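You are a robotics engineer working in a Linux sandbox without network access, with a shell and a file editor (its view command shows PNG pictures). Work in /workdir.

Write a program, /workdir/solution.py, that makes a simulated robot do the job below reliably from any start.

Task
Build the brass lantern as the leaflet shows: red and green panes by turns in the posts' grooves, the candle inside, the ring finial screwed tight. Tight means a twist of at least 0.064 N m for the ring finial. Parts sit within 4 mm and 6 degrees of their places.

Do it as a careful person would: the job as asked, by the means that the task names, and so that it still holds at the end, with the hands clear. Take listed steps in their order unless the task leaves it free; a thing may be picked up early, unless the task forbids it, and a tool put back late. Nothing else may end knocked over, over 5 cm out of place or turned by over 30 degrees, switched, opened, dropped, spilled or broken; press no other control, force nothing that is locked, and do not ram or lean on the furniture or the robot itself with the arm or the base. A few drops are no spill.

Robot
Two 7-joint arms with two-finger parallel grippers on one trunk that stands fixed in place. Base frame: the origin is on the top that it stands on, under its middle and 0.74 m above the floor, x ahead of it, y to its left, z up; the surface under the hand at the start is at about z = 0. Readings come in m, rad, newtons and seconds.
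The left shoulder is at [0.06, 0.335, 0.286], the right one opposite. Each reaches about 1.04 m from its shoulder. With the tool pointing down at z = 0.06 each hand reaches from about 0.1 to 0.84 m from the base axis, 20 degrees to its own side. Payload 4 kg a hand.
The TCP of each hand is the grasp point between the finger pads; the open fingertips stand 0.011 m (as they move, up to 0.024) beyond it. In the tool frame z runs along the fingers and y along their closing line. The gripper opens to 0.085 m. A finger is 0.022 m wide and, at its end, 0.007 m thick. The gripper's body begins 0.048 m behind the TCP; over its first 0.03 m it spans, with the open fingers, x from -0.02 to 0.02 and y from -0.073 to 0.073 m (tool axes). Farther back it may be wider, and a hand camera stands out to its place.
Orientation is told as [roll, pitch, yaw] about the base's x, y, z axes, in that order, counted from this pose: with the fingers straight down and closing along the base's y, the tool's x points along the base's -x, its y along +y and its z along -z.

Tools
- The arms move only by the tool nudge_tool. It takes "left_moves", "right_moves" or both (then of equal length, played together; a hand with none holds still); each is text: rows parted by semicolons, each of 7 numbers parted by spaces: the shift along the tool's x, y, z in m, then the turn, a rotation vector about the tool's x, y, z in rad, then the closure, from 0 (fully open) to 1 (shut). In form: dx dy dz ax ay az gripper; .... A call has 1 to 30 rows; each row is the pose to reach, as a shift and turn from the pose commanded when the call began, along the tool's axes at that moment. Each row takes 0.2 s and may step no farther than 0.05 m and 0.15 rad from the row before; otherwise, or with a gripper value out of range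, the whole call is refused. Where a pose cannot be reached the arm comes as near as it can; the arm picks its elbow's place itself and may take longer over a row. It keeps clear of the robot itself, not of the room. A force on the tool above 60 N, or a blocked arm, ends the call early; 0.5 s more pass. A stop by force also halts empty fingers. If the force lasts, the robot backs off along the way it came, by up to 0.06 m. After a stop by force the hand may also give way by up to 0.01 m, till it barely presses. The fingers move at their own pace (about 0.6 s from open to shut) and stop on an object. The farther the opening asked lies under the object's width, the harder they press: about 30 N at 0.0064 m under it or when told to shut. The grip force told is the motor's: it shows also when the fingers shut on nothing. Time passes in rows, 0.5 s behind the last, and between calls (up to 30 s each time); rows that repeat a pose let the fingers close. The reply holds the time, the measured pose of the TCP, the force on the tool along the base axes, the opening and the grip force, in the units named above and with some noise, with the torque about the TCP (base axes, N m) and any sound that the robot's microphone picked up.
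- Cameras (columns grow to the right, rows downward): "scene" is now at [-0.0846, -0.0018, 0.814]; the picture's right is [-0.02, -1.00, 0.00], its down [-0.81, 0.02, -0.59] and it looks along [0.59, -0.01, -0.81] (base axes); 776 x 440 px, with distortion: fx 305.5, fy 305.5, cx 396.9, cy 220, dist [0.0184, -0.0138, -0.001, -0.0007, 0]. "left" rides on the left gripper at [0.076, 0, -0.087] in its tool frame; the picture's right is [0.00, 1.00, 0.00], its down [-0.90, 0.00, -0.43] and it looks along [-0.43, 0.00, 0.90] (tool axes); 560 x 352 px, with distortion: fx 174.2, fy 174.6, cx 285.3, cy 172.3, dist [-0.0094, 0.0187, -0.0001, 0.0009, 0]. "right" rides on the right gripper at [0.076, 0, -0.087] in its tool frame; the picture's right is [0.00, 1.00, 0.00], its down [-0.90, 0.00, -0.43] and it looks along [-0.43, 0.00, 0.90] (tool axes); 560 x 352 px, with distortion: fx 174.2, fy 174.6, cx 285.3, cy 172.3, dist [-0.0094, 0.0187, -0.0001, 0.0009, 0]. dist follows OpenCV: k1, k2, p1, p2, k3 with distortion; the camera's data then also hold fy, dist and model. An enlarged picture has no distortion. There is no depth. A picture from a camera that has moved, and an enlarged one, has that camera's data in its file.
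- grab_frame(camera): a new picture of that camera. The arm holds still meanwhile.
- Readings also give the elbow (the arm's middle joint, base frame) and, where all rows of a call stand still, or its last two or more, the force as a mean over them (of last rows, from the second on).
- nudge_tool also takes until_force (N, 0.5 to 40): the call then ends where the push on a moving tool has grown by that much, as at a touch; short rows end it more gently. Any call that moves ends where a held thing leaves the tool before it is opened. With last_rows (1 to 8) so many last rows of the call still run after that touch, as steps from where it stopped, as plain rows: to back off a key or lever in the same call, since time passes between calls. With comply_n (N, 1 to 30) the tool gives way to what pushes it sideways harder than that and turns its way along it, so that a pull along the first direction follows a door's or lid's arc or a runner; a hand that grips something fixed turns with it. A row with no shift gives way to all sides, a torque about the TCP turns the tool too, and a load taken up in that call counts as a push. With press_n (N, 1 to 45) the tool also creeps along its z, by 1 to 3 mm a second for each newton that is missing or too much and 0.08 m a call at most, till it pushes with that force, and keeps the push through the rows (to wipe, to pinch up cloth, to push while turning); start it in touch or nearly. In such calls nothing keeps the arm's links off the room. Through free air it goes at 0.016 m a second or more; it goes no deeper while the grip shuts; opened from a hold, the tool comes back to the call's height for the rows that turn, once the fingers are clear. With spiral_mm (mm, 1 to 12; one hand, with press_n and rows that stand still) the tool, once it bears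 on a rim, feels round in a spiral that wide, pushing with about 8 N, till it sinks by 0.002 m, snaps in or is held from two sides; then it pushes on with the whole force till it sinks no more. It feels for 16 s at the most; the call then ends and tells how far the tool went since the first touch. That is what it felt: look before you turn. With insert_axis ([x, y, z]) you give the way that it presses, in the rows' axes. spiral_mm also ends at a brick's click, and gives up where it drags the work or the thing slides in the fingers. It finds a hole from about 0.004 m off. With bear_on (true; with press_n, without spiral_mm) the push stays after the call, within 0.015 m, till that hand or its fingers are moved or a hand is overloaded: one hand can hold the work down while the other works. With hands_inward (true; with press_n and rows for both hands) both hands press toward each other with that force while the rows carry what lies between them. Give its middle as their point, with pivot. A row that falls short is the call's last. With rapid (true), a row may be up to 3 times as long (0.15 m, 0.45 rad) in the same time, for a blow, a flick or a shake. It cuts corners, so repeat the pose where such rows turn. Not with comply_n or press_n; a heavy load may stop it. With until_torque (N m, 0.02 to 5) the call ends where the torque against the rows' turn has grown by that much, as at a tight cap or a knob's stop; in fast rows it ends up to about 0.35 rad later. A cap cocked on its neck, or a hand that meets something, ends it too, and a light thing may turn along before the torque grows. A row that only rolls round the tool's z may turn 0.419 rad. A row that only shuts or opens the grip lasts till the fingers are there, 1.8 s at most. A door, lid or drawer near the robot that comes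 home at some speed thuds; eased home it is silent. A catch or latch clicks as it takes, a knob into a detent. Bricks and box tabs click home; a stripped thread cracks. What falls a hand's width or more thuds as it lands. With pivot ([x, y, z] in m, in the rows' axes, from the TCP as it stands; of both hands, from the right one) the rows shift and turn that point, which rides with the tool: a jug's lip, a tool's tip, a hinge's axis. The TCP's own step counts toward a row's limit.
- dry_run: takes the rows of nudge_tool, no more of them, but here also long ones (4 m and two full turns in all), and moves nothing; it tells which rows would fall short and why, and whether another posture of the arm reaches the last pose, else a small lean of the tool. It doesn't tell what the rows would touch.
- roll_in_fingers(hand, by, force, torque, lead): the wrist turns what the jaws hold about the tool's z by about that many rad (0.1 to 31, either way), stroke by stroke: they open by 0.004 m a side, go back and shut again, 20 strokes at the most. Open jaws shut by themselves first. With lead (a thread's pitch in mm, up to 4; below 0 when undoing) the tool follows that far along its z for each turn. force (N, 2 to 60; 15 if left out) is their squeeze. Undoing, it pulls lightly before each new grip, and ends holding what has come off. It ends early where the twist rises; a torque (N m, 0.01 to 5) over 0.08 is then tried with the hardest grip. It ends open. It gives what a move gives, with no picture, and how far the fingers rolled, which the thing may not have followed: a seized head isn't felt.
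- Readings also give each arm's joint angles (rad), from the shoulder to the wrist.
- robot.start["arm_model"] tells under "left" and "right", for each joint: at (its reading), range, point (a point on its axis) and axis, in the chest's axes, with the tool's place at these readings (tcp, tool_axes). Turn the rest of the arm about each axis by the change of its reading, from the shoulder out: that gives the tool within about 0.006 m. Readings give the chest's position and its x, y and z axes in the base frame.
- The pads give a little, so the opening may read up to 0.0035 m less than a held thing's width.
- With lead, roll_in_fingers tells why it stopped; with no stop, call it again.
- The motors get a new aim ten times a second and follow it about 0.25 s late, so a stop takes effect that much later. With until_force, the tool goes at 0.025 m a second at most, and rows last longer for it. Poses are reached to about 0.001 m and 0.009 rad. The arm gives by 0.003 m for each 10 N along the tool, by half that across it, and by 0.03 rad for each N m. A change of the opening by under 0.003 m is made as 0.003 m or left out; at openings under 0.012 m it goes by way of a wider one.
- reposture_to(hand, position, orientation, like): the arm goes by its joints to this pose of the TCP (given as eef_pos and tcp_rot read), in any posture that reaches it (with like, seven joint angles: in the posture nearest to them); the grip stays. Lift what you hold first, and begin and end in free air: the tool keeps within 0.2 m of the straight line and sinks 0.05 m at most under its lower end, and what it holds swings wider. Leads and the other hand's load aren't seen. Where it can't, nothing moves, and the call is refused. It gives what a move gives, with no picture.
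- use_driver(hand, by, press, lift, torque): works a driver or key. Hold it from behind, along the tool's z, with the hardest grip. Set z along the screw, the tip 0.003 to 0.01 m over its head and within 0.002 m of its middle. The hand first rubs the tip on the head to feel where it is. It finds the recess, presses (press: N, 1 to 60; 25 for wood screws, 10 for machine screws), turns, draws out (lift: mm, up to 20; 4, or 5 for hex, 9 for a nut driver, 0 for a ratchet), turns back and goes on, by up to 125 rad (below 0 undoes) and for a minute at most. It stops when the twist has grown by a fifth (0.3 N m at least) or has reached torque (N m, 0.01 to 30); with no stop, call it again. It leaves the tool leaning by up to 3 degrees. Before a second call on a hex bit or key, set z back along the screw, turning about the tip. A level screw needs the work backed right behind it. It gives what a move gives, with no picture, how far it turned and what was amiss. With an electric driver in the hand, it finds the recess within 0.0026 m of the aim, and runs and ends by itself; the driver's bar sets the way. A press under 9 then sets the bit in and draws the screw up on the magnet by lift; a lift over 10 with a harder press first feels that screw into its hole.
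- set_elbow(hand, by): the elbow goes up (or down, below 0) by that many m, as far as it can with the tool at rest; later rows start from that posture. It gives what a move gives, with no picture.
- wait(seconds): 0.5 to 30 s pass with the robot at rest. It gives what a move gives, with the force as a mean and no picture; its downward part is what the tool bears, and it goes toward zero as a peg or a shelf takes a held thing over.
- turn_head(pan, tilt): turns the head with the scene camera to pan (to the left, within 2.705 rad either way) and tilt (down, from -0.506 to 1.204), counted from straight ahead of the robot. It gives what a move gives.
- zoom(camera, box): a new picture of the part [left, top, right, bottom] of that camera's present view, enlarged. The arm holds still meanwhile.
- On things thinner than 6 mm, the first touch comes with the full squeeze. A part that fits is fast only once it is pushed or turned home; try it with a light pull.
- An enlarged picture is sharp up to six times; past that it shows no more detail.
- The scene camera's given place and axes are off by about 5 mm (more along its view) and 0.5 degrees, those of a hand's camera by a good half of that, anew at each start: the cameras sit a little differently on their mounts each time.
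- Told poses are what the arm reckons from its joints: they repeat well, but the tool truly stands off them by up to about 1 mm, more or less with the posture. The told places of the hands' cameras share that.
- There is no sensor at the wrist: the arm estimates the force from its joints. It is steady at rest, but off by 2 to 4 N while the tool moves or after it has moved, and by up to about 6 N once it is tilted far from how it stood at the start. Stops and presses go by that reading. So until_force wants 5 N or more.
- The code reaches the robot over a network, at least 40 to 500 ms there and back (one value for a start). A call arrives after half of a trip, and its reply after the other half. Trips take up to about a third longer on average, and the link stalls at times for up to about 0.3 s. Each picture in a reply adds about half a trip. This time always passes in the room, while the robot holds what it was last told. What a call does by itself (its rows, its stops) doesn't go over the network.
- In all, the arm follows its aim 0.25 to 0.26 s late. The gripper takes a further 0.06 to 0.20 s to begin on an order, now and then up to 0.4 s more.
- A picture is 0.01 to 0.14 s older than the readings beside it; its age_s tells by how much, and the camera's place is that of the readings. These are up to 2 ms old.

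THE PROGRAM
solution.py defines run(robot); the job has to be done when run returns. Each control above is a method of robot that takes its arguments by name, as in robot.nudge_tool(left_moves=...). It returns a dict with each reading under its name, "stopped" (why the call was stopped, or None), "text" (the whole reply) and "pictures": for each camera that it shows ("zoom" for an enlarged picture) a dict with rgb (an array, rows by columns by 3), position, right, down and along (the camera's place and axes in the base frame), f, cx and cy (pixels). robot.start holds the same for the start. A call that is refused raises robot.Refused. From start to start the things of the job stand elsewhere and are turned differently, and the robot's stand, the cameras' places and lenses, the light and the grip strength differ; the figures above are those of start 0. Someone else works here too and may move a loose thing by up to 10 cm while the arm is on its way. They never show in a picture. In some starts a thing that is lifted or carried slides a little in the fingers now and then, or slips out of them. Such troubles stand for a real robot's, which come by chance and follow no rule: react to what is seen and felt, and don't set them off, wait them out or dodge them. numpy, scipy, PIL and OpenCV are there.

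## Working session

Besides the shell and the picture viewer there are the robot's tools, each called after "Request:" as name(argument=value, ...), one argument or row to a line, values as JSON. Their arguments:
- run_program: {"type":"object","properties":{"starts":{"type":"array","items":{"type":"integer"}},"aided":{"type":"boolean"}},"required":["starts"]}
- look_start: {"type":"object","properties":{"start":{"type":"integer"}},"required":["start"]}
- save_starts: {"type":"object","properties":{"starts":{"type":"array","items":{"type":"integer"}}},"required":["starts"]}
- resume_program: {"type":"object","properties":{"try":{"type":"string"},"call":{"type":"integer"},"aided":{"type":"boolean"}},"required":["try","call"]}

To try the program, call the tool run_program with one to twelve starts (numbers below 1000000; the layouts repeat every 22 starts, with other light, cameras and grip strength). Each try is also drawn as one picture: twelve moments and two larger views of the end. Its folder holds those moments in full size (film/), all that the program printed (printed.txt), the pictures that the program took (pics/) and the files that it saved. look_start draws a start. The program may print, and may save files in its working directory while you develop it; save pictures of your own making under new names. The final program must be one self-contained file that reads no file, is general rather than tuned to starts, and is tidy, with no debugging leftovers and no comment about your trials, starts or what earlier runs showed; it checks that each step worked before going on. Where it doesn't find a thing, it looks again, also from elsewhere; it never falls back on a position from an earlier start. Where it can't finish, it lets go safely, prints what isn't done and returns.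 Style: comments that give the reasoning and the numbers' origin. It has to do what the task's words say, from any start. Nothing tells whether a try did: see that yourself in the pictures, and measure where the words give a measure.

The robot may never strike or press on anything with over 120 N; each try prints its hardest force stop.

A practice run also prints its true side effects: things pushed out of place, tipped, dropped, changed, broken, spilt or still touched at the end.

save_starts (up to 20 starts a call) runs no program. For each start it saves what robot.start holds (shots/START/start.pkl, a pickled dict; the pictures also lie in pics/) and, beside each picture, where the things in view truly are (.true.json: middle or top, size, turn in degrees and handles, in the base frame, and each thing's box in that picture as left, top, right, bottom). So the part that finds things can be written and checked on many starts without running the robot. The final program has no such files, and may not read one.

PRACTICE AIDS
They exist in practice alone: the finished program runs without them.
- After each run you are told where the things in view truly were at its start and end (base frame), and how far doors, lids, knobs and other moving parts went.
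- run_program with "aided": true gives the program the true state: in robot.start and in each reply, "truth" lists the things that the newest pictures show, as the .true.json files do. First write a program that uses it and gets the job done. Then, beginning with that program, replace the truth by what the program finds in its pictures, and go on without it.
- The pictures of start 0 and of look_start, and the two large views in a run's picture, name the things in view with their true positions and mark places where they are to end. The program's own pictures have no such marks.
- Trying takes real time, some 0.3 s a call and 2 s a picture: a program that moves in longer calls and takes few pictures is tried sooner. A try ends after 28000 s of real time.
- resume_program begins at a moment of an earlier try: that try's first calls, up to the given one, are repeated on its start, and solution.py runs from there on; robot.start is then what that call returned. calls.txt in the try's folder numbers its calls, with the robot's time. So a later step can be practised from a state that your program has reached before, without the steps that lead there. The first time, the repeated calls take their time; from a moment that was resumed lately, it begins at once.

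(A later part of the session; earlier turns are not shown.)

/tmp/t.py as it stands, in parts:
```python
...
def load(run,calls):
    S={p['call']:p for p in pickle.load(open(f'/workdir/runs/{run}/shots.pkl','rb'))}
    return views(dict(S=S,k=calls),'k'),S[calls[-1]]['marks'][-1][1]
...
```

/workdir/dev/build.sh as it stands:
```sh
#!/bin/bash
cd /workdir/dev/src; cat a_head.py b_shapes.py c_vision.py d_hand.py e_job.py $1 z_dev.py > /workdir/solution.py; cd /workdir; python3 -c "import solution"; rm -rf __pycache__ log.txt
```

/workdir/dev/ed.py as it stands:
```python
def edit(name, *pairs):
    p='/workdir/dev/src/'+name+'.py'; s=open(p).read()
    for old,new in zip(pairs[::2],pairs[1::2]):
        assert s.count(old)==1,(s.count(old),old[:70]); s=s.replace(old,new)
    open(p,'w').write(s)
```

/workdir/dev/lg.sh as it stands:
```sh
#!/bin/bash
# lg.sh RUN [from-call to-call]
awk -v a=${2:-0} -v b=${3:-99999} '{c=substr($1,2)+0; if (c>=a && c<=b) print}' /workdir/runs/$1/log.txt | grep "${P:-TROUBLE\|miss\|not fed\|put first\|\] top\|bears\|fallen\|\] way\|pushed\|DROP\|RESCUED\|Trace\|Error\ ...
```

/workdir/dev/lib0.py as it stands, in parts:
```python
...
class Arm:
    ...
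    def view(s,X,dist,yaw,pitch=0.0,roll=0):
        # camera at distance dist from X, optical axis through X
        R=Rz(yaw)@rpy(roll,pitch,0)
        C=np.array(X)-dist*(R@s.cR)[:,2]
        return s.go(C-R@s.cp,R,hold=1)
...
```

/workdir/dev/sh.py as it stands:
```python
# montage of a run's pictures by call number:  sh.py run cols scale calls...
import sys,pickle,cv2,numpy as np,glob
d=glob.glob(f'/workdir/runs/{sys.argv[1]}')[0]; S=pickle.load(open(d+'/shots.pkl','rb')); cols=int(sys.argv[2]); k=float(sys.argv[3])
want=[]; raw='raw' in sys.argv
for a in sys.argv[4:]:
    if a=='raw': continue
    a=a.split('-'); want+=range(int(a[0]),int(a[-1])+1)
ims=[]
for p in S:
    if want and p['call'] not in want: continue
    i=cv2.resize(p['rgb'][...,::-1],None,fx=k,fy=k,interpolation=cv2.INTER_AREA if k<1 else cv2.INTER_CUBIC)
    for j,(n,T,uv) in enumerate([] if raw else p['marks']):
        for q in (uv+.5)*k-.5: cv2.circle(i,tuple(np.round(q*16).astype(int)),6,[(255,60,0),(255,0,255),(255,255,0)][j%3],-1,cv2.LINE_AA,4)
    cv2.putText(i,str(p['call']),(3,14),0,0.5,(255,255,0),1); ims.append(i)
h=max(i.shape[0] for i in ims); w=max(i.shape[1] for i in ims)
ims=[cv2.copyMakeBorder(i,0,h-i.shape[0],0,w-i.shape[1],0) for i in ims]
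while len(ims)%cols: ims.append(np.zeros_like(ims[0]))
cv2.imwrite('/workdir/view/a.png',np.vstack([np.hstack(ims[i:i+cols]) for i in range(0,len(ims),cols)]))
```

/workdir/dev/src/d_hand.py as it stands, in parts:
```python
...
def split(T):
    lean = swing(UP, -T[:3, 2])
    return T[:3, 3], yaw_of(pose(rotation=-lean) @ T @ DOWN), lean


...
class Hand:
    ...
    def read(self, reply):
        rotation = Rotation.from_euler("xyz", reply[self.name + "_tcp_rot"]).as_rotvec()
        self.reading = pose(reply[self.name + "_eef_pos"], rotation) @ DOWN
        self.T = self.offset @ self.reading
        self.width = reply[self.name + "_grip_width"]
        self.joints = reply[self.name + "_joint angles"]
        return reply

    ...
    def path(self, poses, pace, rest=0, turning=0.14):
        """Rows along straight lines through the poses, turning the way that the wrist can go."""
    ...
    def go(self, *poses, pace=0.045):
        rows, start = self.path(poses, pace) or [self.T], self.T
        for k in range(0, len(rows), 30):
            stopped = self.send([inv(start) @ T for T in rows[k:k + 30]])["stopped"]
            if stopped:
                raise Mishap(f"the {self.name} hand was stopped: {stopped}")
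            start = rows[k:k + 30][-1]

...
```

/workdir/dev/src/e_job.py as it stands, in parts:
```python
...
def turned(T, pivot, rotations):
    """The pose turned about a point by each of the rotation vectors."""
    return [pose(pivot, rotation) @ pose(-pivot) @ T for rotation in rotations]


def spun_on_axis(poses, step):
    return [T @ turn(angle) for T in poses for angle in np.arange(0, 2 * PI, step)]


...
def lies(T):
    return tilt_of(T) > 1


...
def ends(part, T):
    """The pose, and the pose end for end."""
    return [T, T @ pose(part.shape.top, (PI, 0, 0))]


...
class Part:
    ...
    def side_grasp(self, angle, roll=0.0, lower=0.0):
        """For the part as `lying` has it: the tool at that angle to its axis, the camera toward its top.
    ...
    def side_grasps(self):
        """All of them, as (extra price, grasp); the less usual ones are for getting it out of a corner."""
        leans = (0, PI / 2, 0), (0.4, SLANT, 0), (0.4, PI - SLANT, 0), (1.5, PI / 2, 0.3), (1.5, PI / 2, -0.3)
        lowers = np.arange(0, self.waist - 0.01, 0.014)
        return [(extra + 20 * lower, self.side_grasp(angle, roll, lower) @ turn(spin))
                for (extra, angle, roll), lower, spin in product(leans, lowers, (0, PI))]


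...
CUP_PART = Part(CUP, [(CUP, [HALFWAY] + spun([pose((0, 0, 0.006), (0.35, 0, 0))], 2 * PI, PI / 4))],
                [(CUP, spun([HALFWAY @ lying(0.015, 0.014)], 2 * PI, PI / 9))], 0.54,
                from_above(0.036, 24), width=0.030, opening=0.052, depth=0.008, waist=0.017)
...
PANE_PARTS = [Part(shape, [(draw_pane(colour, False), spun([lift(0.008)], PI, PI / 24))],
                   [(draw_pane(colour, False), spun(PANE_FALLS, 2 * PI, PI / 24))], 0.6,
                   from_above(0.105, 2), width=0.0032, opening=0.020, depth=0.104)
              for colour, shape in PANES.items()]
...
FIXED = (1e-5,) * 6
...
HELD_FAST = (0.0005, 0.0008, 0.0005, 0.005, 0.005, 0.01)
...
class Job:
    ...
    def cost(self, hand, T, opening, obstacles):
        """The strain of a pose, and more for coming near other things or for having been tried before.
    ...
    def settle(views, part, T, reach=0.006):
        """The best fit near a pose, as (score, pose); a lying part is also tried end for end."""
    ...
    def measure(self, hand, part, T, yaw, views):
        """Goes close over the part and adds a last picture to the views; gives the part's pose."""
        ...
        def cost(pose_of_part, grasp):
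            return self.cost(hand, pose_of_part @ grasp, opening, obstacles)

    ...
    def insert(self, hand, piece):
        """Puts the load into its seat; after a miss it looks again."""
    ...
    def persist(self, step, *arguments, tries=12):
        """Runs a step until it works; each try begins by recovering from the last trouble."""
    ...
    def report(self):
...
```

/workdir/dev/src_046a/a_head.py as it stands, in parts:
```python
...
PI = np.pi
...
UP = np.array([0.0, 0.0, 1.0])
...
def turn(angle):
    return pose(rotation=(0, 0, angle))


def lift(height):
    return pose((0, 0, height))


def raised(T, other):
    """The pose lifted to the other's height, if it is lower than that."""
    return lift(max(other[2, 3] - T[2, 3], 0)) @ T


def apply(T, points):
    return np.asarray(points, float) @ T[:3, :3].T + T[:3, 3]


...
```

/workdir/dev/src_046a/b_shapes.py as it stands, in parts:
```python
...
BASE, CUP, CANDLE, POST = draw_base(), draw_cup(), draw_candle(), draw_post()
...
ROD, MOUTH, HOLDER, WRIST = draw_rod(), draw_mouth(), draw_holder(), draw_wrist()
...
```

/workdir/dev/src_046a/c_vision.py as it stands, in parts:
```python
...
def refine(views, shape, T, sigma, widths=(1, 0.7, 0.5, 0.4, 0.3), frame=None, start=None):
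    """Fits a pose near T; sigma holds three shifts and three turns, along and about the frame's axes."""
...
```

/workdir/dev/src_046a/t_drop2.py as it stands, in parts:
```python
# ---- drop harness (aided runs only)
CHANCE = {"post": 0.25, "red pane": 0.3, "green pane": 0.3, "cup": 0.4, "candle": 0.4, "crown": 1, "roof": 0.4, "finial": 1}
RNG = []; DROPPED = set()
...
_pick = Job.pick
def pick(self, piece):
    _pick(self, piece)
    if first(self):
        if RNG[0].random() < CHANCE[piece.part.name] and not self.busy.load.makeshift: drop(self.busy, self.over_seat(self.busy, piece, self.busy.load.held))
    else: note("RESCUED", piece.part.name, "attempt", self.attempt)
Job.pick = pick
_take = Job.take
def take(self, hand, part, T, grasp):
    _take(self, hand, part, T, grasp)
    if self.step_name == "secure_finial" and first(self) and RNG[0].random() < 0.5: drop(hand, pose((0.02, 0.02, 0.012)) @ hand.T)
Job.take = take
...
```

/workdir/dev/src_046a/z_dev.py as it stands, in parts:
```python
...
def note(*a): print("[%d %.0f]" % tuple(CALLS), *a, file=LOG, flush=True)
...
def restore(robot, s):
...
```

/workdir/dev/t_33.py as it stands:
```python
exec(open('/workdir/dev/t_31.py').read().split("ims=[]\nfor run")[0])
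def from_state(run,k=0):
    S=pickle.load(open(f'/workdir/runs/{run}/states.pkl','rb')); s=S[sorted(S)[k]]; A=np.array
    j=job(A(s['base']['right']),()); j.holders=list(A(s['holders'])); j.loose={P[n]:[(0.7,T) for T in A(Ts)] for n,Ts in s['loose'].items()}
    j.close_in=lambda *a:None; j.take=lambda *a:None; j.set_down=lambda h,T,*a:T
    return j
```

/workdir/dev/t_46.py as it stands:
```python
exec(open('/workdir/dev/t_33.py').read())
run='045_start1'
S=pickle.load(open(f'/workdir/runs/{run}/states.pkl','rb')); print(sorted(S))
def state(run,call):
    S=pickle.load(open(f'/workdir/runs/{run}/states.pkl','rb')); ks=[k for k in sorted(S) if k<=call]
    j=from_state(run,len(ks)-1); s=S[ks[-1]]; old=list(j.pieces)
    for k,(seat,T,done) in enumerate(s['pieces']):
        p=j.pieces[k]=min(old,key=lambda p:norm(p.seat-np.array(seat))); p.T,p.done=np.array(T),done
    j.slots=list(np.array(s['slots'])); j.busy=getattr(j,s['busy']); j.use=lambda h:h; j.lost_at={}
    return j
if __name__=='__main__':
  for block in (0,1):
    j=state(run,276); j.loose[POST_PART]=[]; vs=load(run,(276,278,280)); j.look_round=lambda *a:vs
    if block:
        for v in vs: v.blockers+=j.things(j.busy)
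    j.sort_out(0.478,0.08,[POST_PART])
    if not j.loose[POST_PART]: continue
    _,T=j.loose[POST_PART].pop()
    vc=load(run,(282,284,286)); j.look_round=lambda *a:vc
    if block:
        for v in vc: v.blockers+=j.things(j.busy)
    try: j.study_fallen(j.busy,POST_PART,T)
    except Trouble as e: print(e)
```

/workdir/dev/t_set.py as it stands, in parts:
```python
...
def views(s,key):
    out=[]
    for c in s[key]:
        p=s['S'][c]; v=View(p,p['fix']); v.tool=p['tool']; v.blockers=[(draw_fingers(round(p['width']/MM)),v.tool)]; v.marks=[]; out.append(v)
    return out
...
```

```bash
cd /workdir; grep -n "def draw_cup" -A22 dev/src/b_shapes.py; grep -n "def draw_mouth" -A10 dev/src/b_shapes.py; grep -n "def draw_roof" -A22 dev/src/b_shapes.py; P='TROUBLE\|DROP\|survey cup\|believe\|rim' dev/lg.sh 045_start9 50 110;  P='TROUBLE\|DROP\|survey roof\|believe roof' dev/lg.sh 045_start12 300 900 | head -20; python3 dev/sh.py 045_start9 3 0.9 78-92
```

```text
131:def draw_cup():
132-    s = Shape("cup", step=1.5, period=0)
133-    s.circle(15, 28.3)
134-    s.circle(12.1, 28.3)
135-    s.circle(15, 0.5)
136-    s.barrel(15, 1, 28)
137-    s.solid([ring(15, 0), ring(15, 28.3)])
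138-    return s
139-
140-
141-def draw_mouth():
142-    """The cup's inner rim, which alone tells its top from its foot."""
143-    s = Shape("cup", step=1, period=0)
144-    s.circle(12.1, 28.3)
145-    return s
146-
147-
148-def draw_candle():
149-    s = Shape("candle", "wax", step=1.5, period=0)
150-    s.circle(10.5, 61.5)
151-    s.circle(10.5, 0)
152-    s.barrel(10.5, 0, 61.5)
153-    s.solid([ring(10.5, 0), ring(10.5, 61.5)])
141:def draw_mouth():
142-    """The cup's inner rim, which alone tells its top from its foot."""
143-    s = Shape("cup", step=1, period=0)
144-    s.circle(12.1, 28.3)
145-    return s
146-
147-
148-def draw_candle():
149-    s = Shape("candle", "wax", step=1.5, period=0)
150-    s.circle(10.5, 61.5)
151-    s.circle(10.5, 0)
218:def draw_roof():
219-    s = Shape("roof", period=SIXTH)
220-    slopes = [hexagon(41, 26), hexagon(38, 36), hexagon(12, 57.5)]
221-    knob = [hexagon(11.1, 57.5), hexagon(11.1, 74)]
222-    s.loops(*slopes, knob[1])
223-    s.lines(slopes[1], slopes[2])
224-    s.lines(*knob)
225-    s.solid([hexagon(41, 14)] + slopes)
226-    s.solid(knob)
227-    s.solid([hexagon(36, 0), hexagon(36, 14)])
228-    s.solid([ring(3, 74), ring(3, 86)])
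229-    return s
230-
231-
232-def draw_finial(with_ring):
233-    """The ring helps to spot it; the body alone is round and simpler to measure."""
234-    s = Shape("finial", step=1, period=PI * with_ring)
235-    s.circle(8.9, 0)
236-    s.barrel(8.9, 0, 11)
237-    s.circle(13.9, 14)
238-    s.circle(13.9, 26)
239-    s.barrel(13.9, 14, 26)
240-    s.solid([ring(8.9, 0), ring(8.9, 11)])
[51 101] believe finial 0.74 tint 0.98 [ 544.1 -198.3   22.8] y-49.3 t89.5 [-0.66  0.75  0.01]
[63 131] believe finial 0.69 tint 1.0 [ 516.3 -369.4   21.9] y-157.2 t89.9 [0.71 0.7  0.  ]
[65 134] believe finial 0.76 tint 1.0 [ 516.3 -369.4   22.5] y-160.9 t89.9 [0.71 0.7  0.  ]
[76 159] believe finial 0.82 tint 0.93 [ 559.6 -269.3    8.3] y90.0 t3.2 [0.05 0.03 1.  ]
[78 162] believe finial 0.71 tint 0.96 [ 560.8 -268.5    8.1] y89.7 t0.2 [ 0. -0.  1.]
[80 165] believe cup 0.9 tint 1.0 [ 533.3 -424.8    0.3] y-0.0 t3.1 [0.04 0.03 1.  ]
[82 167] believe cup 0.72 tint 0.94 [ 534.4 -423.9    0.5] y-0.1 t0.2 [ 0. -0.  1.]
[85 172] DROP cup 3 from [ 534.9 -424.6    0.4] y0.1 t0.3
[87 175] TROUBLE the cup slipped out of the fingers
[94 184] survey cup [(0.71, '[ 504.3 -350.     4. ] y0.0 t0.0')]
[96 188] believe cup 0.53 tint 1.0 [ 505.6 -351.6    8.1] y90.0 t2.7 [0.05 0.01 1.  ]
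[96 188] TROUBLE the cup is not where it was seen
[101 194] survey cup [(0.64, '[ 498.3 -350.     6. ] y90.0 t20.1')]
[103 198] believe cup 0.52 tint 1.0 [ 506.  -350.8    8.2] y45.0 t2.5 [ 0.03 -0.03  1.  ]
[103 198] TROUBLE the cup is not where it was seen
[108 203] survey cup []
[346 722] DROP green pane 2 from [495.2 190.    8.1] y-88.8 t0.2
[348 724] TROUBLE the green pane slipped out of the fingers
[396 838] DROP crown 3 from [470.  404.2   8.4] y28.9 t0.5
[398 842] TROUBLE the crown slipped out of the fingers
[428 933] believe roof 0.63 tint 0.97 [ 366.4 -353.5    8.1] y57.2 t11.3 [-0.2  -0.01  0.98]
[430 935] believe roof 0.53 tint 0.99 [ 366.4 -353.8    8. ] y57.2 t11.3 [-0.2  -0.    0.98]
[433 940] DROP roof 2 from [ 366.1 -353.9    8. ] y57.2 t10.9
[435 943] TROUBLE the roof slipped out of the fingers
[442 952] survey roof []
[446 957] survey roof []
[450 962] survey roof []
[454 966] survey roof [(0.53, '[ 203. -398.    4.] y12.0 t0.0')]
[455 970] TROUBLE the right hand cannot reach its aim
[461 977] survey roof []
[465 982] survey roof []
[469 987] survey roof []
[473 991] survey roof [(0.61, '[ 209. -398.    4.] y6.0 t0.0')]
[474 995] TROUBLE the right hand cannot reach its aim
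[480 1004] survey roof []
[484 1007] survey roof []
```

```bash
cd /workdir; python3 dev/sh.py 045_start9 3 0.9 80-82 96 103; cp view/a.png /tmp/c1.png; python3 dev/sh.py 045_start12 3 0.9 428 440-442 452-454 471; python3 - <<'EOF'
import cv2,numpy as np
a=cv2.imread('/tmp/c1.png'); b=cv2.imread('/workdir/view/a.png'); w=max(a.shape[1],b.shape[1])
cv2.imwrite('/workdir/view/a.png',np.vstack([cv2.copyMakeBorder(i,0,0,0,w-i.shape[1],0) for i in (a,b)]))
EOF
```

```text
(no output)
```

View /workdir/view/a.png

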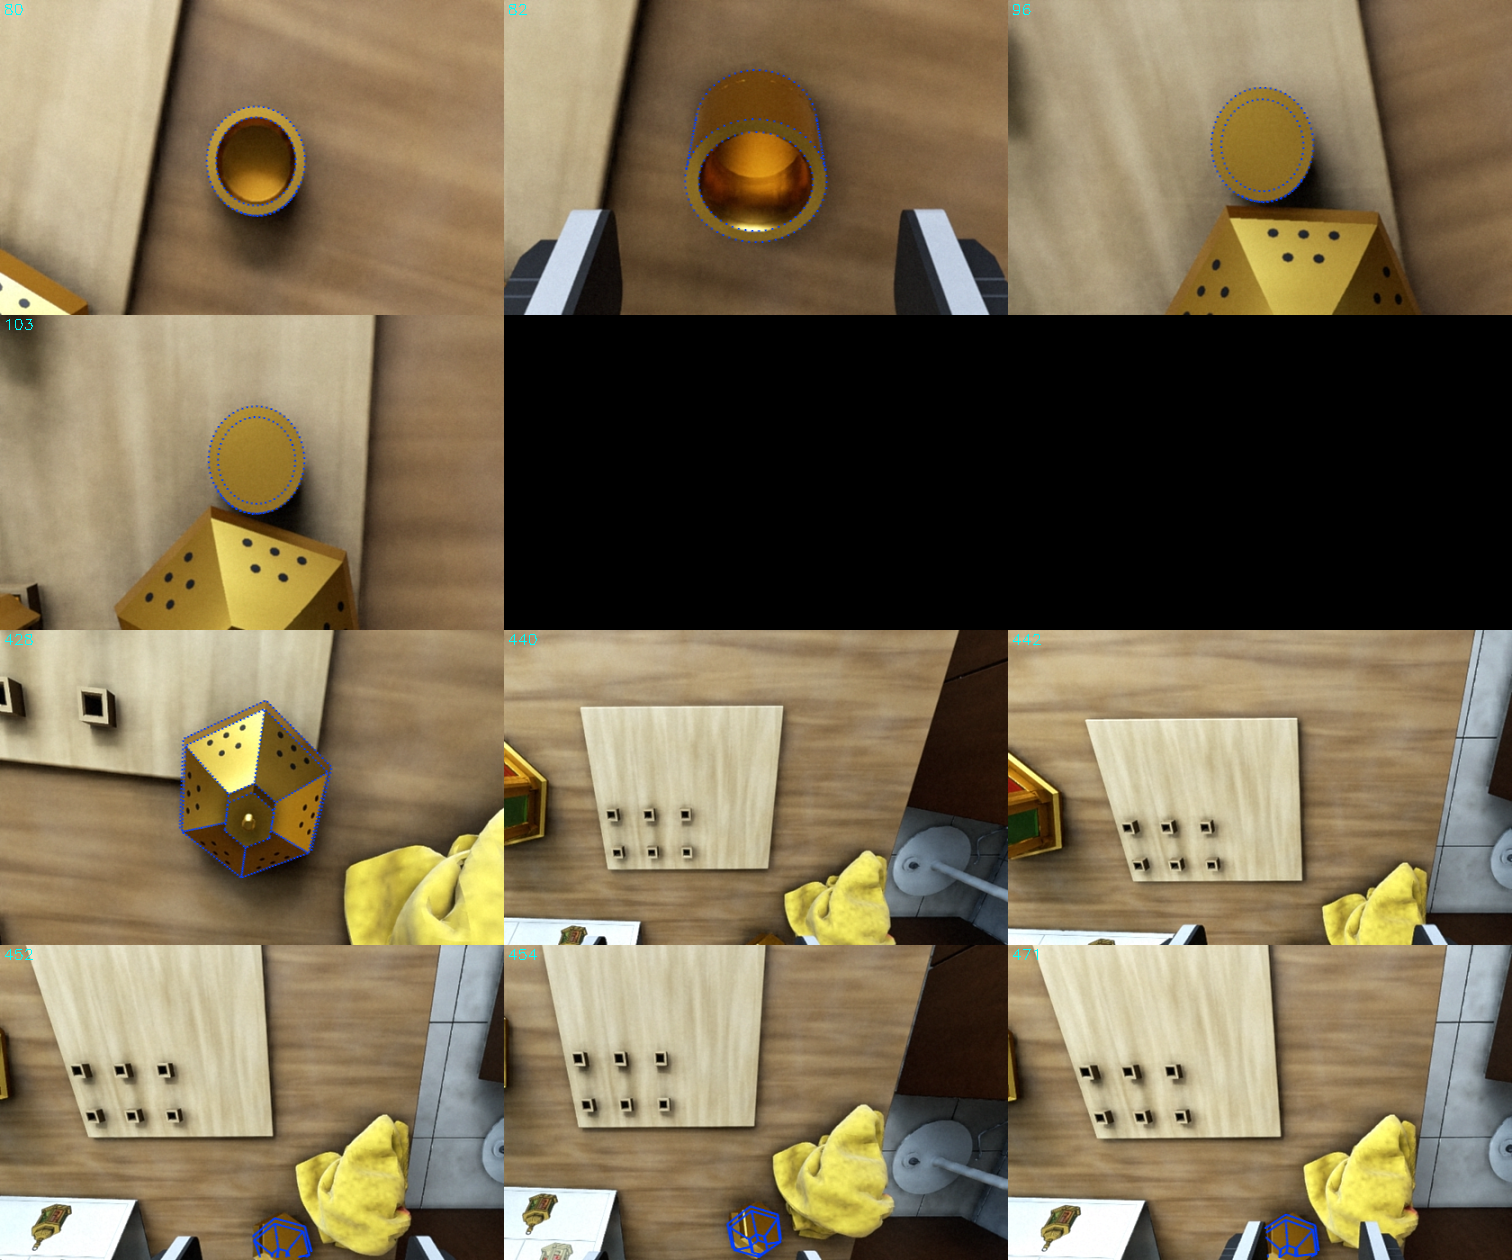

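```bash
cd /workdir; cat > dev/t_50.py <<'EOF'
exec(open('/workdir/dev/t_46.py').read().split('if __name__')[0])
out=[]
for d in sorted(glob.glob('/workdir/runs/04[35]_*')+glob.glob('/workdir/runs/03[357]_*')):
    if not os.path.exists(d+'/shots.pkl'): continue
    run=os.path.basename(d); S={p['call']:p for p in pickle.load(open(d+'/shots.pkl','rb'))}
    L=[l for l in open(d+'/log.txt') if '] believe cup' in l]; line=''
    for l in L[:6]:
        c=int(l[1:].split()[0]); T=[m[1] for m in S[c]['marks'] if m[0]=='cup'][-1]
        if lies(T): continue
        v=views(dict(S=S,k=[c]),'k'); U=ends(CUP_PART,T)[1]
        line+=' %.2f/%.2f/%.2f'%(refine(v,MOUTH,T,HELD_FAST,(0.4,0.3))[0],refine(v,CUP,T,FIXED,(0.4,))[0],refine(v,CUP,U,FIXED,(0.4,))[0])
    print(run,line)
EOF
OMP_NUM_THREADS=1 python3 dev/t_50.py
```

```text
[113, 127, 138, 156, 171, 183, 198, 210, 222, 234, 247, 280, 332, 378, 424, 470, 516, 562, 608, 654, 700]
033_start111  0.92/0.90/0.88 0.88/0.70/0.60
033_start112  0.87/0.86/0.84 0.82/0.71/0.61
033_start116  0.90/0.87/0.83 0.84/0.70/0.60
033_start118  0.88/0.87/0.84 0.81/0.64/0.57
033_start119  0.89/0.90/0.90 0.88/0.75/0.66
033_start120  0.92/0.89/0.87 0.84/0.73/0.65
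033_start121  0.89/0.90/0.90 0.88/0.74/0.66
033_start126  0.91/0.92/0.90 0.86/0.71/0.62
035_start132  0.91/0.91/0.90 0.85/0.71/0.62
035_start135  0.89/0.87/0.85 0.85/0.64/0.51
035_start136  0.92/0.91/0.89 0.87/0.75/0.65
035_start137  0.94/0.88/0.79 0.97/0.91/0.89
035_start139  0.91/0.92/0.91 0.89/0.79/0.73
035_start144  0.89/0.91/0.91 0.88/0.74/0.65
035_start145  0.90/0.88/0.85 0.89/0.80/0.72
035_start146  0.92/0.90/0.87 0.87/0.75/0.64
035_start147  0.93/0.91/0.88 0.88/0.73/0.63
035_start149  0.80/0.85/0.80 0.89/0.81/0.73
035_start150  0.92/0.91/0.89 0.88/0.70/0.58
035_start151  0.91/0.90/0.89 0.88/0.71/0.61
037_start154  0.90/0.90/0.89 0.89/0.76/0.67
037_start155  0.92/0.91/0.89 0.88/0.73/0.62
037_start156  0.91/0.90/0.88 0.88/0.76/0.66
037_start157  0.92/0.91/0.89 0.86/0.71/0.63
037_start158  0.91/0.89/0.87 0.85/0.68/0.58
037_start159  0.92/0.85/0.75 0.97/0.94/0.91
037_start160  0.88/0.85/0.81 0.85/0.74/0.66
037_start161  0.89/0.90/0.90 0.90/0.78/0.69
037_start162  0.94/0.92/0.90 0.89/0.72/0.63
037_start163  0.85/0.87/0.87 0.83/0.69/0.59
037_start164  0.88/0.86/0.83 0.86/0.72/0.63
037_start165  0.92/0.92/0.90 0.84/0.74/0.66
043_start166  0.91/0.90/0.89 0.88/0.75/0.66
043_start167  0.91/0.88/0.84 0.88/0.80/0.72
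043_start168  0.92/0.90/0.88 0.90/0.78/0.69
043_start169  0.90/0.89/0.87 0.87/0.74/0.64
043_start170  0.87/0.88/0.87 0.83/0.71/0.62
043_start171  0.81/0.81/0.76 0.83/0.80/0.74
043_start172  0.90/0.89/0.87 0.81/0.64/0.55
043_start173  0.93/0.91/0.89 0.87/0.71/0.61
043_start176  0.88/0.89/0.88 0.85/0.73/0.64
043_start177  0.94/0.91/0.88 0.86/0.72/0.62
043_start178  0.90/0.90/0.89 0.83/0.75/0.68
043_start179  0.88/0.89/0.88 0.85/0.70/0.61
045_start1  0.89/0.88/0.86 0.82/0.68/0.58
045_start10  0.90/0.88/0.86 0.88/0.70/0.59
045_start12  0.91/0.91/0.90 0.89/0.76/0.68
045_start14  0.93/0.91/0.88 0.89/0.75/0.67
045_start15  0.91/0.89/0.86 0.84/0.64/0.54
045_start17  0.77/0.78/0.74 0.85/0.77/0.68
045_start19  0.93/0.92/0.89 0.88/0.63/0.54
045_start3  0.89/0.90/0.88 0.88/0.63/0.53
045_start5  0.96/0.87/0.79 0.01/0.00/0.00 0.92/0.90/0.89 0.87/0.74/0.62
045_start6  0.90/0.87/0.83 0.86/0.70/0.60
045_start7  0.90/0.90/0.89 0.86/0.75/0.67
045_start9  0.91/0.90/0.89 0.86/0.72/0.62 0.01/0.53/0.86 0.00/0.52/0.85
```

```bash
cd /workdir; cat > /tmp/e9.py <<'EOF'
import sys; sys.path.insert(0,'/workdir/dev'); from ed import edit
edit('e_job',
'''        _, T = max((self.settle([view], part, U) for _, U in finds), key=lambda f: f[0], default=(0, T))
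''','''        _, T = max((self.settle([view], part, U) for _, U in finds), key=lambda f: f[0], default=(0, T))
        if part is CUP_PART and not lies(T):  # it may stand on its head
            T = self.find_mouth(view, T)
''',
'''        near, far = sorted(ends(part, T), key=lambda U: norm(apply(U, CUP.top) - views[-1].T[:3, 3]))
        rim = refine(views[-1:], MOUTH, near, HELD_FAST, (0.4, 0.3))[0]
        note("rim", round(rim, 2))
        return near if rim > 0.5 else far  # a rim scores about 0.7, the bare bottom up to 0.35
''','''        return self.find_mouth(views[-1], T)
''',
'''    def recognise(self, hand, part, T, yaw):''','''    @staticmethod
    def find_mouth(view, T):
        """The cup's pose, or that pose end for end, by whether the end that faces the camera has a rim."""
        near, far = sorted(ends(CUP_PART, T), key=lambda U: norm(apply(U, CUP.top) - view.T[:3, 3]))
        rim = refine([view], MOUTH, near, HELD_FAST, (0.4, 0.3))[0]
        note("rim", round(rim, 2))
        return near if rim > 0.5 else far  # a rim scores 0.7 to 0.9, the bare bottom up to 0.35

    def recognise(self, hand, part, T, yaw):''',
'''        lays = sorted(((cost(U, slanted), U) for U in lays), key=lambda p: p[0])[:80]
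''','''        lays = [(cost(U, slanted), U) for U in lays]
''',
'''        # The best place to stand it is needed either way. Laying it down first counts 2, as much as a bump.
        takes = sorted(((2 + extra + cost(T, grasp), grasp) for extra, grasp in part.side_grasps()), key=lambda p: p[0])
''','''        grasps = part.side_grasps()
        if T[2, 2] < -0.9:  # on its head, it is laid down by a swing from 45 degrees one way to 45 the other
            plans, grasps = [], [(0, part.side_grasp(0.75 * PI) @ turn(spin)) for spin in (0, PI)]
            T = min(spun_on_axis([T], PI / 8), key=lambda U: min(cost(U, grasp) for _, grasp in grasps))
        # The best place to stand it is needed either way. Laying it down first counts 2, as much as a bump.
        takes = sorted(((2 + extra + cost(T, grasp), grasp) for extra, grasp in grasps), key=lambda p: p[0])
''',
'''                  for now, grasp in takes[:8]]''','''                  for now, grasp in takes[:6]]''')
EOF
python3 /tmp/e9.py; cat dev/mk.py; cat dev/src/t_all.py; grep -n STATE runs/045_start9/log.txt | head -3;  grep -n STATE runs/045_start3/log.txt | head -3; sed -n 85,96p runs/045_start9/calls.txt | cut -c1-100;  sed -n 56,64p runs/045_start3/calls.txt | cut -c1-100
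```

```text
# mk.py extra.py name=run:call ... → writes dev/src/t_gen.py with the states as literals
import sys,pickle
out=''
for a in sys.argv[2:]:
    n,r=a.split('='); r,c=r.split(':'); out+=f"{n} = {pickle.load(open(f'/workdir/runs/{r}/states.pkl','rb'))[int(c)]!r}\n"
open('/workdir/dev/src/t_gen.py','w').write(out+open('/workdir/dev/src/'+sys.argv[1]).read())


def run(robot):
    j = restore(robot, S)
    j.slots = j.slots or [np.array(T) for n in ("red pane", "green pane") for T in S0["loose"][n]]
    j.holders = [pose(T[:3, 3]) for T in j.holders]
    with suppress(Trouble):
        j.assemble()
    j.trouble = None
    j.persist(j.leave)
    print(j.report())
87:[78 162] STATE cup
103:[90 179] STATE cup
111:[97 190] STATE cup
107:[106 191] STATE cup
127:[121 214] STATE candle
143:[132 231] STATE candle
85 171.9 s nudge_tool
86 174.0 s nudge_tool
87 175.2 s nudge_tool
88 176.0 s nudge_tool
89 178.9 s nudge_tool
90 179.0 s zoom
91 182.8 s nudge_tool
92 182.9 s zoom
93 184.2 s nudge_tool
94 184.3 s zoom
95 188.1 s nudge_tool
96 188.2 s zoom
56 109.8 s nudge_tool
57 111.8 s nudge_tool
58 113.0 s nudge_tool
59 113.8 s nudge_tool
60 116.2 s nudge_tool
61 116.3 s zoom
62 119.5 s nudge_tool
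63 119.6 s zoom
64 120.9 s nudge_tool
```

```bash
cd /workdir; cat > dev/src/t_short.py <<'EOF'


def run(robot):
    j = restore(robot, S)
    j.loose[CUP_PART] = []
    with suppress(Trouble):
        j.persist(j.place_next, tries=6)
    j.trouble = None
    j.persist(j.leave)
    print(j.report())
EOF
python3 dev/mk.py t_short.py S=045_start9:90 && dev/build.sh t_gen.py
```

```text
(no output)
```

Request:
resume_program(
  try="045_start9",
  call=90,
)

```text
start 9: the program ran to its end; ended at 284 s after 72 calls; force stops 0; side effects: none; picture: runs/046_start9/film.png
truly, at the start (base frame, m): lantern base middle [0.424, -0.001, 0.013], turned 31.0 degrees; grooved post middle [0.401, -0.26, 0.067], turned 0.0 degrees; grooved post middle [0.401, -0.207, 0.067], turned 0.0 degrees; grooved post middle [0.4, -0.154, 0.067], turned 0.0 degrees; grooved post middle [0.457, -0.26, 0.067], turned 0.0 degrees; grooved post middle [0.457, -0.207, 0.067], turned 0.0 degrees; grooved post middle [0.456, -0.154, 0.067], turned 0.0 degrees; red pane middle [0.567, 0.237, 0.058], turned 91.0 degrees; green pane middle [0.497, 0.236, 0.058], turned 91.0 degrees; red pane middle [0.532, 0.237, 0.058], turned 91.0 degrees; green pane middle [0.427, 0.235, 0.058], turned 91.0 degrees; red pane middle [0.392, 0.235, 0.058], turned 91.0 degrees; green pane middle [0.462, 0.236, 0.058], turned 91.0 degrees; candle cup middle [0.533, -0.423, 0.014], turned -172.0 degrees; lantern candle middle [0.52, -0.237, 0.039], turned -168.0 degrees; lantern crown middle [0.547, 0.401, 0.022], turned -72.0 degrees
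truly, at the end (base frame, m): lantern base middle [0.424, -0.001, 0.013], turned 31.0 degrees; grooved post middle [0.401, -0.26, 0.067], turned 0.0 degrees; grooved post middle [0.401, -0.207, 0.067], turned 0.0 degrees; grooved post middle [0.401, -0.154, 0.067], turned 0.0 degrees; grooved post middle [0.457, -0.26, 0.067], turned 0.0 degrees; grooved post middle [0.457, -0.207, 0.067], turned 0.0 degrees; grooved post middle [0.457, -0.154, 0.067], turned 0.0 degrees; red pane middle [0.567, 0.237, 0.058], turned 91.0 degrees; green pane middle [0.497, 0.236, 0.058], turned 91.0 degrees; red pane middle [0.532, 0.237, 0.058], turned 91.0 degrees; green pane middle [0.427, 0.235, 0.058], turned 91.0 degrees; red pane middle [0.392, 0.235, 0.058], turned 91.0 degrees; green pane middle [0.462, 0.236, 0.058], turned 91.0 degrees; candle cup middle [0.564, -0.358, 0.023], turned -180.0 degrees; lantern candle middle [0.52, -0.237, 0.039], turned -168.0 degrees; lantern crown middle [0.547, 0.401, 0.022], turned -72.0 degrees
Trouble: the cup is not where it was seen.
Trouble: the cup is not where it was seen.
Trouble: the cup is not where it was seen.
Trouble: the cup is not where it was seen.
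Trouble: the cup is not where it was seen.
Trouble: the cup is not where it was seen.
Not done. Not in place: 1 x cup, 1 x candle, 6 x post, 3 x red pane, 3 x green pane, 1 x crown, 1 x roof, 1 x finial.
```

```bash
cd /workdir; P='TROUBLE\|survey\|believe\|rim\|plan\|gripped\|set down' dev/lg.sh 046_start9; python3 dev/sh.py 046_start9 4 0.68 1-48
```

```text
[6 184] survey cup [(0.72, '[ 504.3 -350.     4. ] y0.0 t0.0')]
[8 188] rim 0.0
[8 188] believe cup 0.86 tint 1.0 [ 507.1 -351.7   36.6] y90.0 t177.4 [-0.05  0.   -1.  ]
[10 190] rim 0.01
[10 190] believe cup 0.86 tint 1.0 [ 507.  -351.7   36.6] y90.0 t176.9 [-0.05 -0.   -1.  ]
[12 192] believe cup 0.77 tint 0.82 [ 506.9 -351.8   37.1] y98.6 t179.6 [-0.01 -0.   -1.  ]
[12 192] rim 0.01
[12 192] plan 3.72 False [ 561.  -341.5   23. ] y26.6 t90.0 stand 0.12
[17 202] gripped 0.0291 [ 515.3 -357.7   32.3] y-28.2 t135.0
[19 210] set down [ 561.1 -341.6   23.3] y-9.1 t90.1
[23 217] believe cup 0.7 tint 0.89 [ 578.2 -359.8   25.2] y-3.3 t88.3 [-1.    0.01  0.03]
[25 220] believe cup 0.33 tint 0.29 [ 578.2 -359.7   25.9] y-3.5 t88.3 [-1.    0.01  0.03]
[25 220] TROUBLE the cup is not where it was seen
[30 225] survey cup [(0.53, '[ 578.3 -359.    19. ] y-63.4 t90.0')]
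[32 228] believe cup 0.66 tint 0.82 [ 578.3 -360.3    8.1] y179.6 t91.2 [-1.    0.01 -0.02]
[34 231] believe cup 0.22 tint 0.68 [ 578.9 -359.7   15.4] y177.9 t96.2 [-0.99  0.01 -0.11]
[34 231] TROUBLE the cup is not where it was seen
[39 238] survey cup [(0.46, '[ 534.8 -366.8   19. ] y136.6 t90.0')]
[41 241] believe cup 0.71 tint 0.91 [ 578.4 -359.4   25.3] y176.9 t91.2 [-1.    0.01 -0.02]
[43 243] believe cup 0.35 tint 0.35 [ 578.4 -359.4   25.1] y177.2 t91.1 [-1.    0.01 -0.02]
[43 243] TROUBLE the cup is not where it was seen
[48 249] survey cup [(0.42, '[ 535.  -366.8   19. ] y136.6 t90.0')]
[50 251] believe cup 0.71 tint 0.9 [ 578.4 -359.4   25.3] y179.4 t91.1 [-1.    0.01 -0.02]
[52 255] believe cup 0.36 tint 0.35 [ 578.4 -359.5   25.2] y180.0 t91.0 [-1.    0.01 -0.02]
[52 255] TROUBLE the cup is not where it was seen
[57 261] survey cup [(0.44, '[ 535.1 -366.8   19. ] y136.6 t90.0')]
[59 264] believe cup 0.71 tint 0.89 [ 578.3 -359.5   25.5] y179.3 t91.0 [-1.    0.02 -0.02]
[61 267] believe cup 0.35 tint 0.34 [ 578.3 -359.6   25.2] y179.9 t90.9 [-1.    0.01 -0.02]
[61 267] TROUBLE the cup is not where it was seen
[66 273] survey cup [(0.43, '[ 535.3 -351.2   19. ] y96.6 t90.0')]
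[68 276] believe cup 0.7 tint 0.92 [ 578.6 -359.8   24. ] y177.1 t90.9 [-1.    0.01 -0.01]
[70 278] believe cup 0.35 tint 0.33 [ 578.5 -359.7   25.6] y177.5 t90.9 [-1.    0.01 -0.02]
[70 278] TROUBLE the cup is not where it was seen
```

View /workdir/view/a.png

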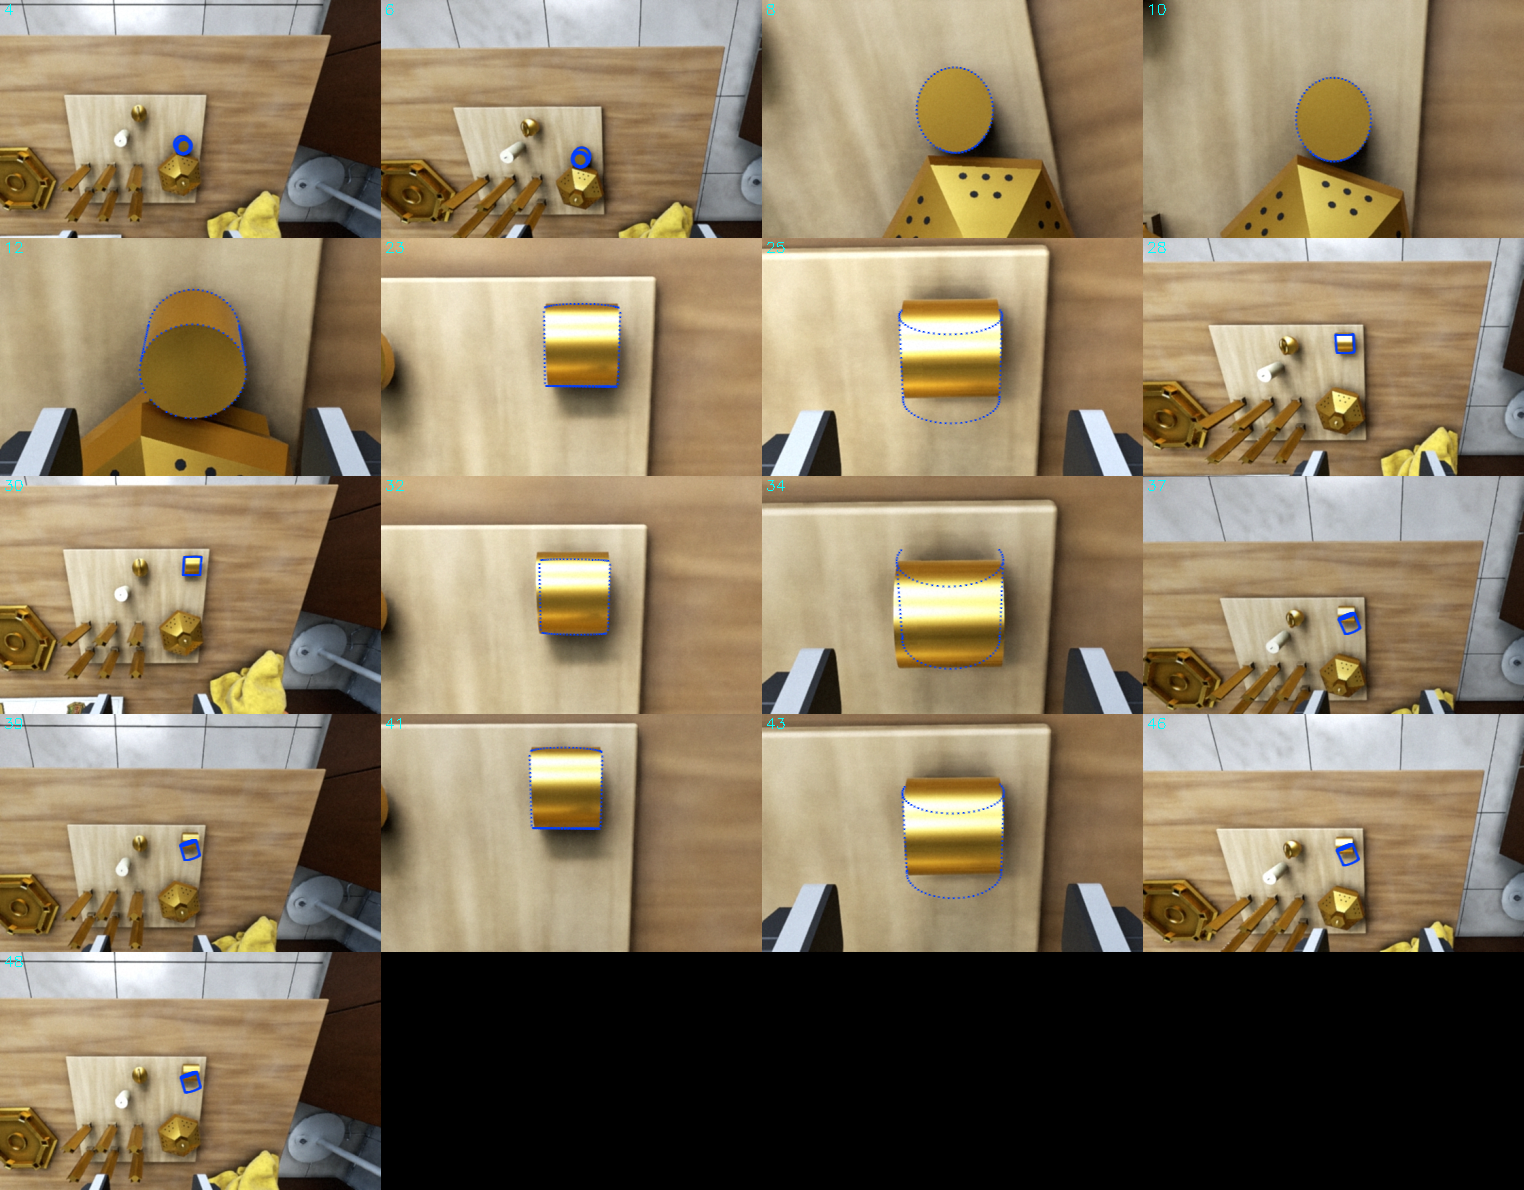

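```bash
cd /workdir; cat > /tmp/e10.py <<'EOF'
import sys; sys.path.insert(0,'/workdir/dev'); from ed import edit
edit('e_job',
'''        """The best fit near a pose, as (score, pose); a lying part is also tried end for end."""''',
'''        """The best fit near a pose, as (score, pose)."""''',
'''        if lies(T):
            poses = turned(T, middle, np.vstack([turns, turns + PI * UP]))
''','''        if lies(T):  # its ends may have been mixed up, and from straight above a cup is a square
            poses = turned(T, middle, np.vstack([turns + k * PI / 2 * UP for k in range(4)]))
''',
'''        views = [view]
        if part is not CUP_PART or not lies(T):
            return self.measure(hand, part, T, yaw, views)
        # A lying cup looks alike both ways, so the camera has to face one of its ends.
''','''        views = [view]
        T = self.measure(hand, part, T, yaw, views)
        if part is not CUP_PART or not lies(T):
            return T
        # A lying cup looks alike both ways, so the camera has to face one of its ends. It swings round over the posts.
        hand.go(raised(hand.T, lift(hand.skyline + 0.02)))
''')
EOF
python3 /tmp/e10.py; cat > dev/t_51.py <<'EOF'
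exec(open('/workdir/dev/t_46.py').read().split('if __name__')[0])
run='046_start9'; S={p['call']:p for p in pickle.load(open(f'/workdir/runs/{run}/shots.pkl','rb'))}; ims=[]
for a,b in ((23,25),(32,34),(41,43),(50,52)):
    v=load(run,(a,b)); T=S[a]['marks'][-1][1]; s,T=Job.settle(v,CUP_PART,T); print(round(s,2),apply(T,CUP.middle).round(4),T[:3,2].round(2),refine(v[1:],CUP,T,FIXED,(0.4,))[0])
EOF
python3 dev/t_51.py
```

```text
[113, 127, 138, 156, 171, 183, 198, 210, 222, 234, 247, 280, 332, 378, 424, 470, 516, 562, 608, 654, 700]
0.7 [ 0.565 -0.359  0.022] [-0.   -1.   -0.01] 0.734090284632328
0.77 [ 0.565 -0.36   0.023] [0.   1.   0.01] 0.8235275974534012
0.75 [ 0.565 -0.36   0.023] [0.   1.   0.01] 0.7934189778699017
0.77 [ 0.565 -0.36   0.023] [0.   1.   0.01] 0.7951859663900145
```

```bash
cd /workdir; dev/build.sh t_gen.py
```

```text
(no output)
```

Request:
resume_program(
  try="045_start9",
  call=90,
)

```text
start 9: the program ran to its end; ended at 295 s after 62 calls; force stops 0; side effects: none; picture: runs/047_start9/film.png
truly, at the start (base frame, m): lantern base middle [0.424, -0.001, 0.013], turned 31.0 degrees; grooved post middle [0.401, -0.26, 0.067], turned 0.0 degrees; grooved post middle [0.401, -0.207, 0.067], turned 0.0 degrees; grooved post middle [0.4, -0.154, 0.067], turned 0.0 degrees; grooved post middle [0.457, -0.26, 0.067], turned 0.0 degrees; grooved post middle [0.457, -0.207, 0.067], turned 0.0 degrees; grooved post middle [0.456, -0.154, 0.067], turned 0.0 degrees; red pane middle [0.567, 0.237, 0.058], turned 91.0 degrees; green pane middle [0.497, 0.236, 0.058], turned 91.0 degrees; red pane middle [0.532, 0.237, 0.058], turned 91.0 degrees; green pane middle [0.427, 0.235, 0.058], turned 91.0 degrees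; red pane middle [0.392, 0.235, 0.058], turned 91.0 degrees; green pane middle [0.462, 0.236, 0.058], turned 91.0 degrees; candle cup middle [0.533, -0.423, 0.014], turned -172.0 degrees; lantern candle middle [0.52, -0.237, 0.039], turned -168.0 degrees; lantern crown middle [0.547, 0.401, 0.022], turned -72.0 degrees
truly, at the end (base frame, m): lantern base middle [0.424, -0.001, 0.013], turned 31.0 degrees; grooved post middle [0.401, -0.26, 0.067], turned 0.0 degrees; grooved post middle [0.401, -0.207, 0.067], turned 0.0 degrees; grooved post middle [0.401, -0.154, 0.067], turned 0.0 degrees; grooved post middle [0.457, -0.26, 0.067], turned 0.0 degrees; grooved post middle [0.457, -0.207, 0.067], turned 0.0 degrees; grooved post middle [0.457, -0.154, 0.067], turned 0.0 degrees; red pane middle [0.567, 0.237, 0.058], turned 91.0 degrees; green pane middle [0.497, 0.236, 0.058], turned 91.0 degrees; red pane middle [0.532, 0.237, 0.058], turned 91.0 degrees; green pane middle [0.427, 0.235, 0.058], turned 91.0 degrees; red pane middle [0.392, 0.235, 0.058], turned 91.0 degrees; green pane middle [0.462, 0.236, 0.058], turned 91.0 degrees; candle cup middle [0.423, -0.001, 0.026], turned 34.0 degrees; lantern candle middle [0.52, -0.237, 0.039], turned -168.0 degrees; lantern crown middle [0.547, 0.401, 0.022], turned -72.0 degrees
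Not done. Not in place: 1 x candle, 6 x post, 3 x red pane, 3 x green pane, 1 x crown, 1 x roof, 1 x finial.
```

```bash
cd /workdir; P='TROUBLE\|survey\|believe\|rim\|plan\|gripped\|set down\|put\|see\|Error' dev/lg.sh 047_start9
```

```text
[6 184] survey cup [(0.72, '[ 504.3 -350.     4. ] y0.0 t0.0')]
[8 188] rim 0.0
[8 188] believe cup 0.86 tint 1.0 [ 507.  -351.6   36.4] y90.0 t177.2 [-0.05 -0.   -1.  ]
[10 190] rim 0.0
[10 190] believe cup 0.86 tint 1.0 [ 506.7 -351.6   36.7] y90.0 t177.1 [-0.05 -0.   -1.  ]
[12 192] believe cup 0.79 tint 0.86 [ 506.8 -351.6   36.6] y90.0 t179.7 [ 0.  0. -1.]
[15 198] believe cup 0.78 tint 0.91 [ 506.9 -351.6   36.5] y101.4 t179.8 [ 0.  0. -1.]
[15 198] rim 0.01
[15 198] plan 3.63 False [ 561.  -341.5   23. ] y26.6 t90.0 stand 0.12
[20 210] gripped 0.0295 [ 516.8 -356.8   32.5] y-27.2 t135.2
[22 218] set down [ 561.1 -341.4   24.2] y14.5 t89.9
[26 225] believe cup 0.81 tint 0.85 [ 564.2 -373.8   23.6] y-93.2 t89.9 [0. 1. 0.]
[28 228] believe cup 0.79 tint 0.83 [ 564.2 -373.8   22.6] y-95.1 t89.8 [0. 1. 0.]
[31 232] believe cup 0.76 tint 0.99 [ 564.3 -345.1   22.6] y87.8 t89.6 [ 0.   -1.    0.01]
[31 232] rim 0.27
[31 232] plan 0.09 True [ 533.5 -358.5    8. ] y-90.0 t0.0 stand 0.12
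[37 247] gripped 0.0295 [ 564.3 -367.4   33.8] y-89.8 t155.2
[40 259] set down [ 532.5 -358.5    7.9] y-89.9 t0.2
[44 266] rim 0.9
[44 266] believe cup 0.87 tint 1.0 [ 533.1 -359.3    6.7] y0.0 t1.9 [ 0.02 -0.02  1.  ]
[46 269] believe cup 0.75 tint 0.9 [ 533.6 -360.1    8.2] y0.1 t0.1 [0. 0. 1.]
[48 272] rim 0.9
[48 272] believe cup 0.87 tint 1.0 [ 533.  -359.7    6.7] y-0.0 t1.5 [ 0.02 -0.01  1.  ]
[50 274] believe cup 0.74 tint 0.9 [ 533.5 -359.8    7.7] y0.0 t0.3 [ 0.   -0.01  1.  ]
[53 278] gripped 0.0291 [ 534.  -360.3   44.5] y14.6 t179.6
[55 282] see base 0.62 top [-0.6 -0.4  0. ] [ 0.  0. -0.]
[57 286] put cup [-0.   0.1  0.1]
[60 289] see cup 0.69 top [-0.1  0.1  0.1] [ 0.2 -0.4  0. ]
```

```bash
cd /workdir; python3 - <<'EOF'
s=open('dev/src/t_drop2.py').read()
s=s.replace('''CHANCE = {"post": 0.25, "red pane": 0.3, "green pane": 0.3, "cup": 0.4, "candle": 0.4, "crown": 1, "roof": 0.4, "finial": 1}''',
 '''CHANCE = {"post": 0.2, "red pane": 0.25, "green pane": 0.25, "cup": 0.25, "candle": 0.25, "crown": 0.6, "roof": 0.4, "finial": 0.6}''')
s=s.replace('''def pick(self, piece):
    _pick(self, piece)
''','''def pick(self, piece):
    if piece.part in PANE_PARTS and not self.attempt and RNG[0].random() < 0.12:
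        self.attempt = 1; self.free_end = lambda *a: RNG[0].choice([-0.021, 0.021]); note("RESCUED off-centre forced")
        try: _pick(self, piece)
        finally: del self.free_end; self.attempt = 0
    else: _pick(self, piece)
''').replace("RNG[0].random() < 0.5: drop","RNG[0].random() < 0.25: drop")
open('dev/src/t_drop3.py','w').write(s)
EOF
rm -rf runs/045_*/pics runs/043_*/pics; rm -rf dev/src_046a; cp -r dev/src dev/src_048; dev/build.sh t_drop3.py
```

```text
(no output)
```

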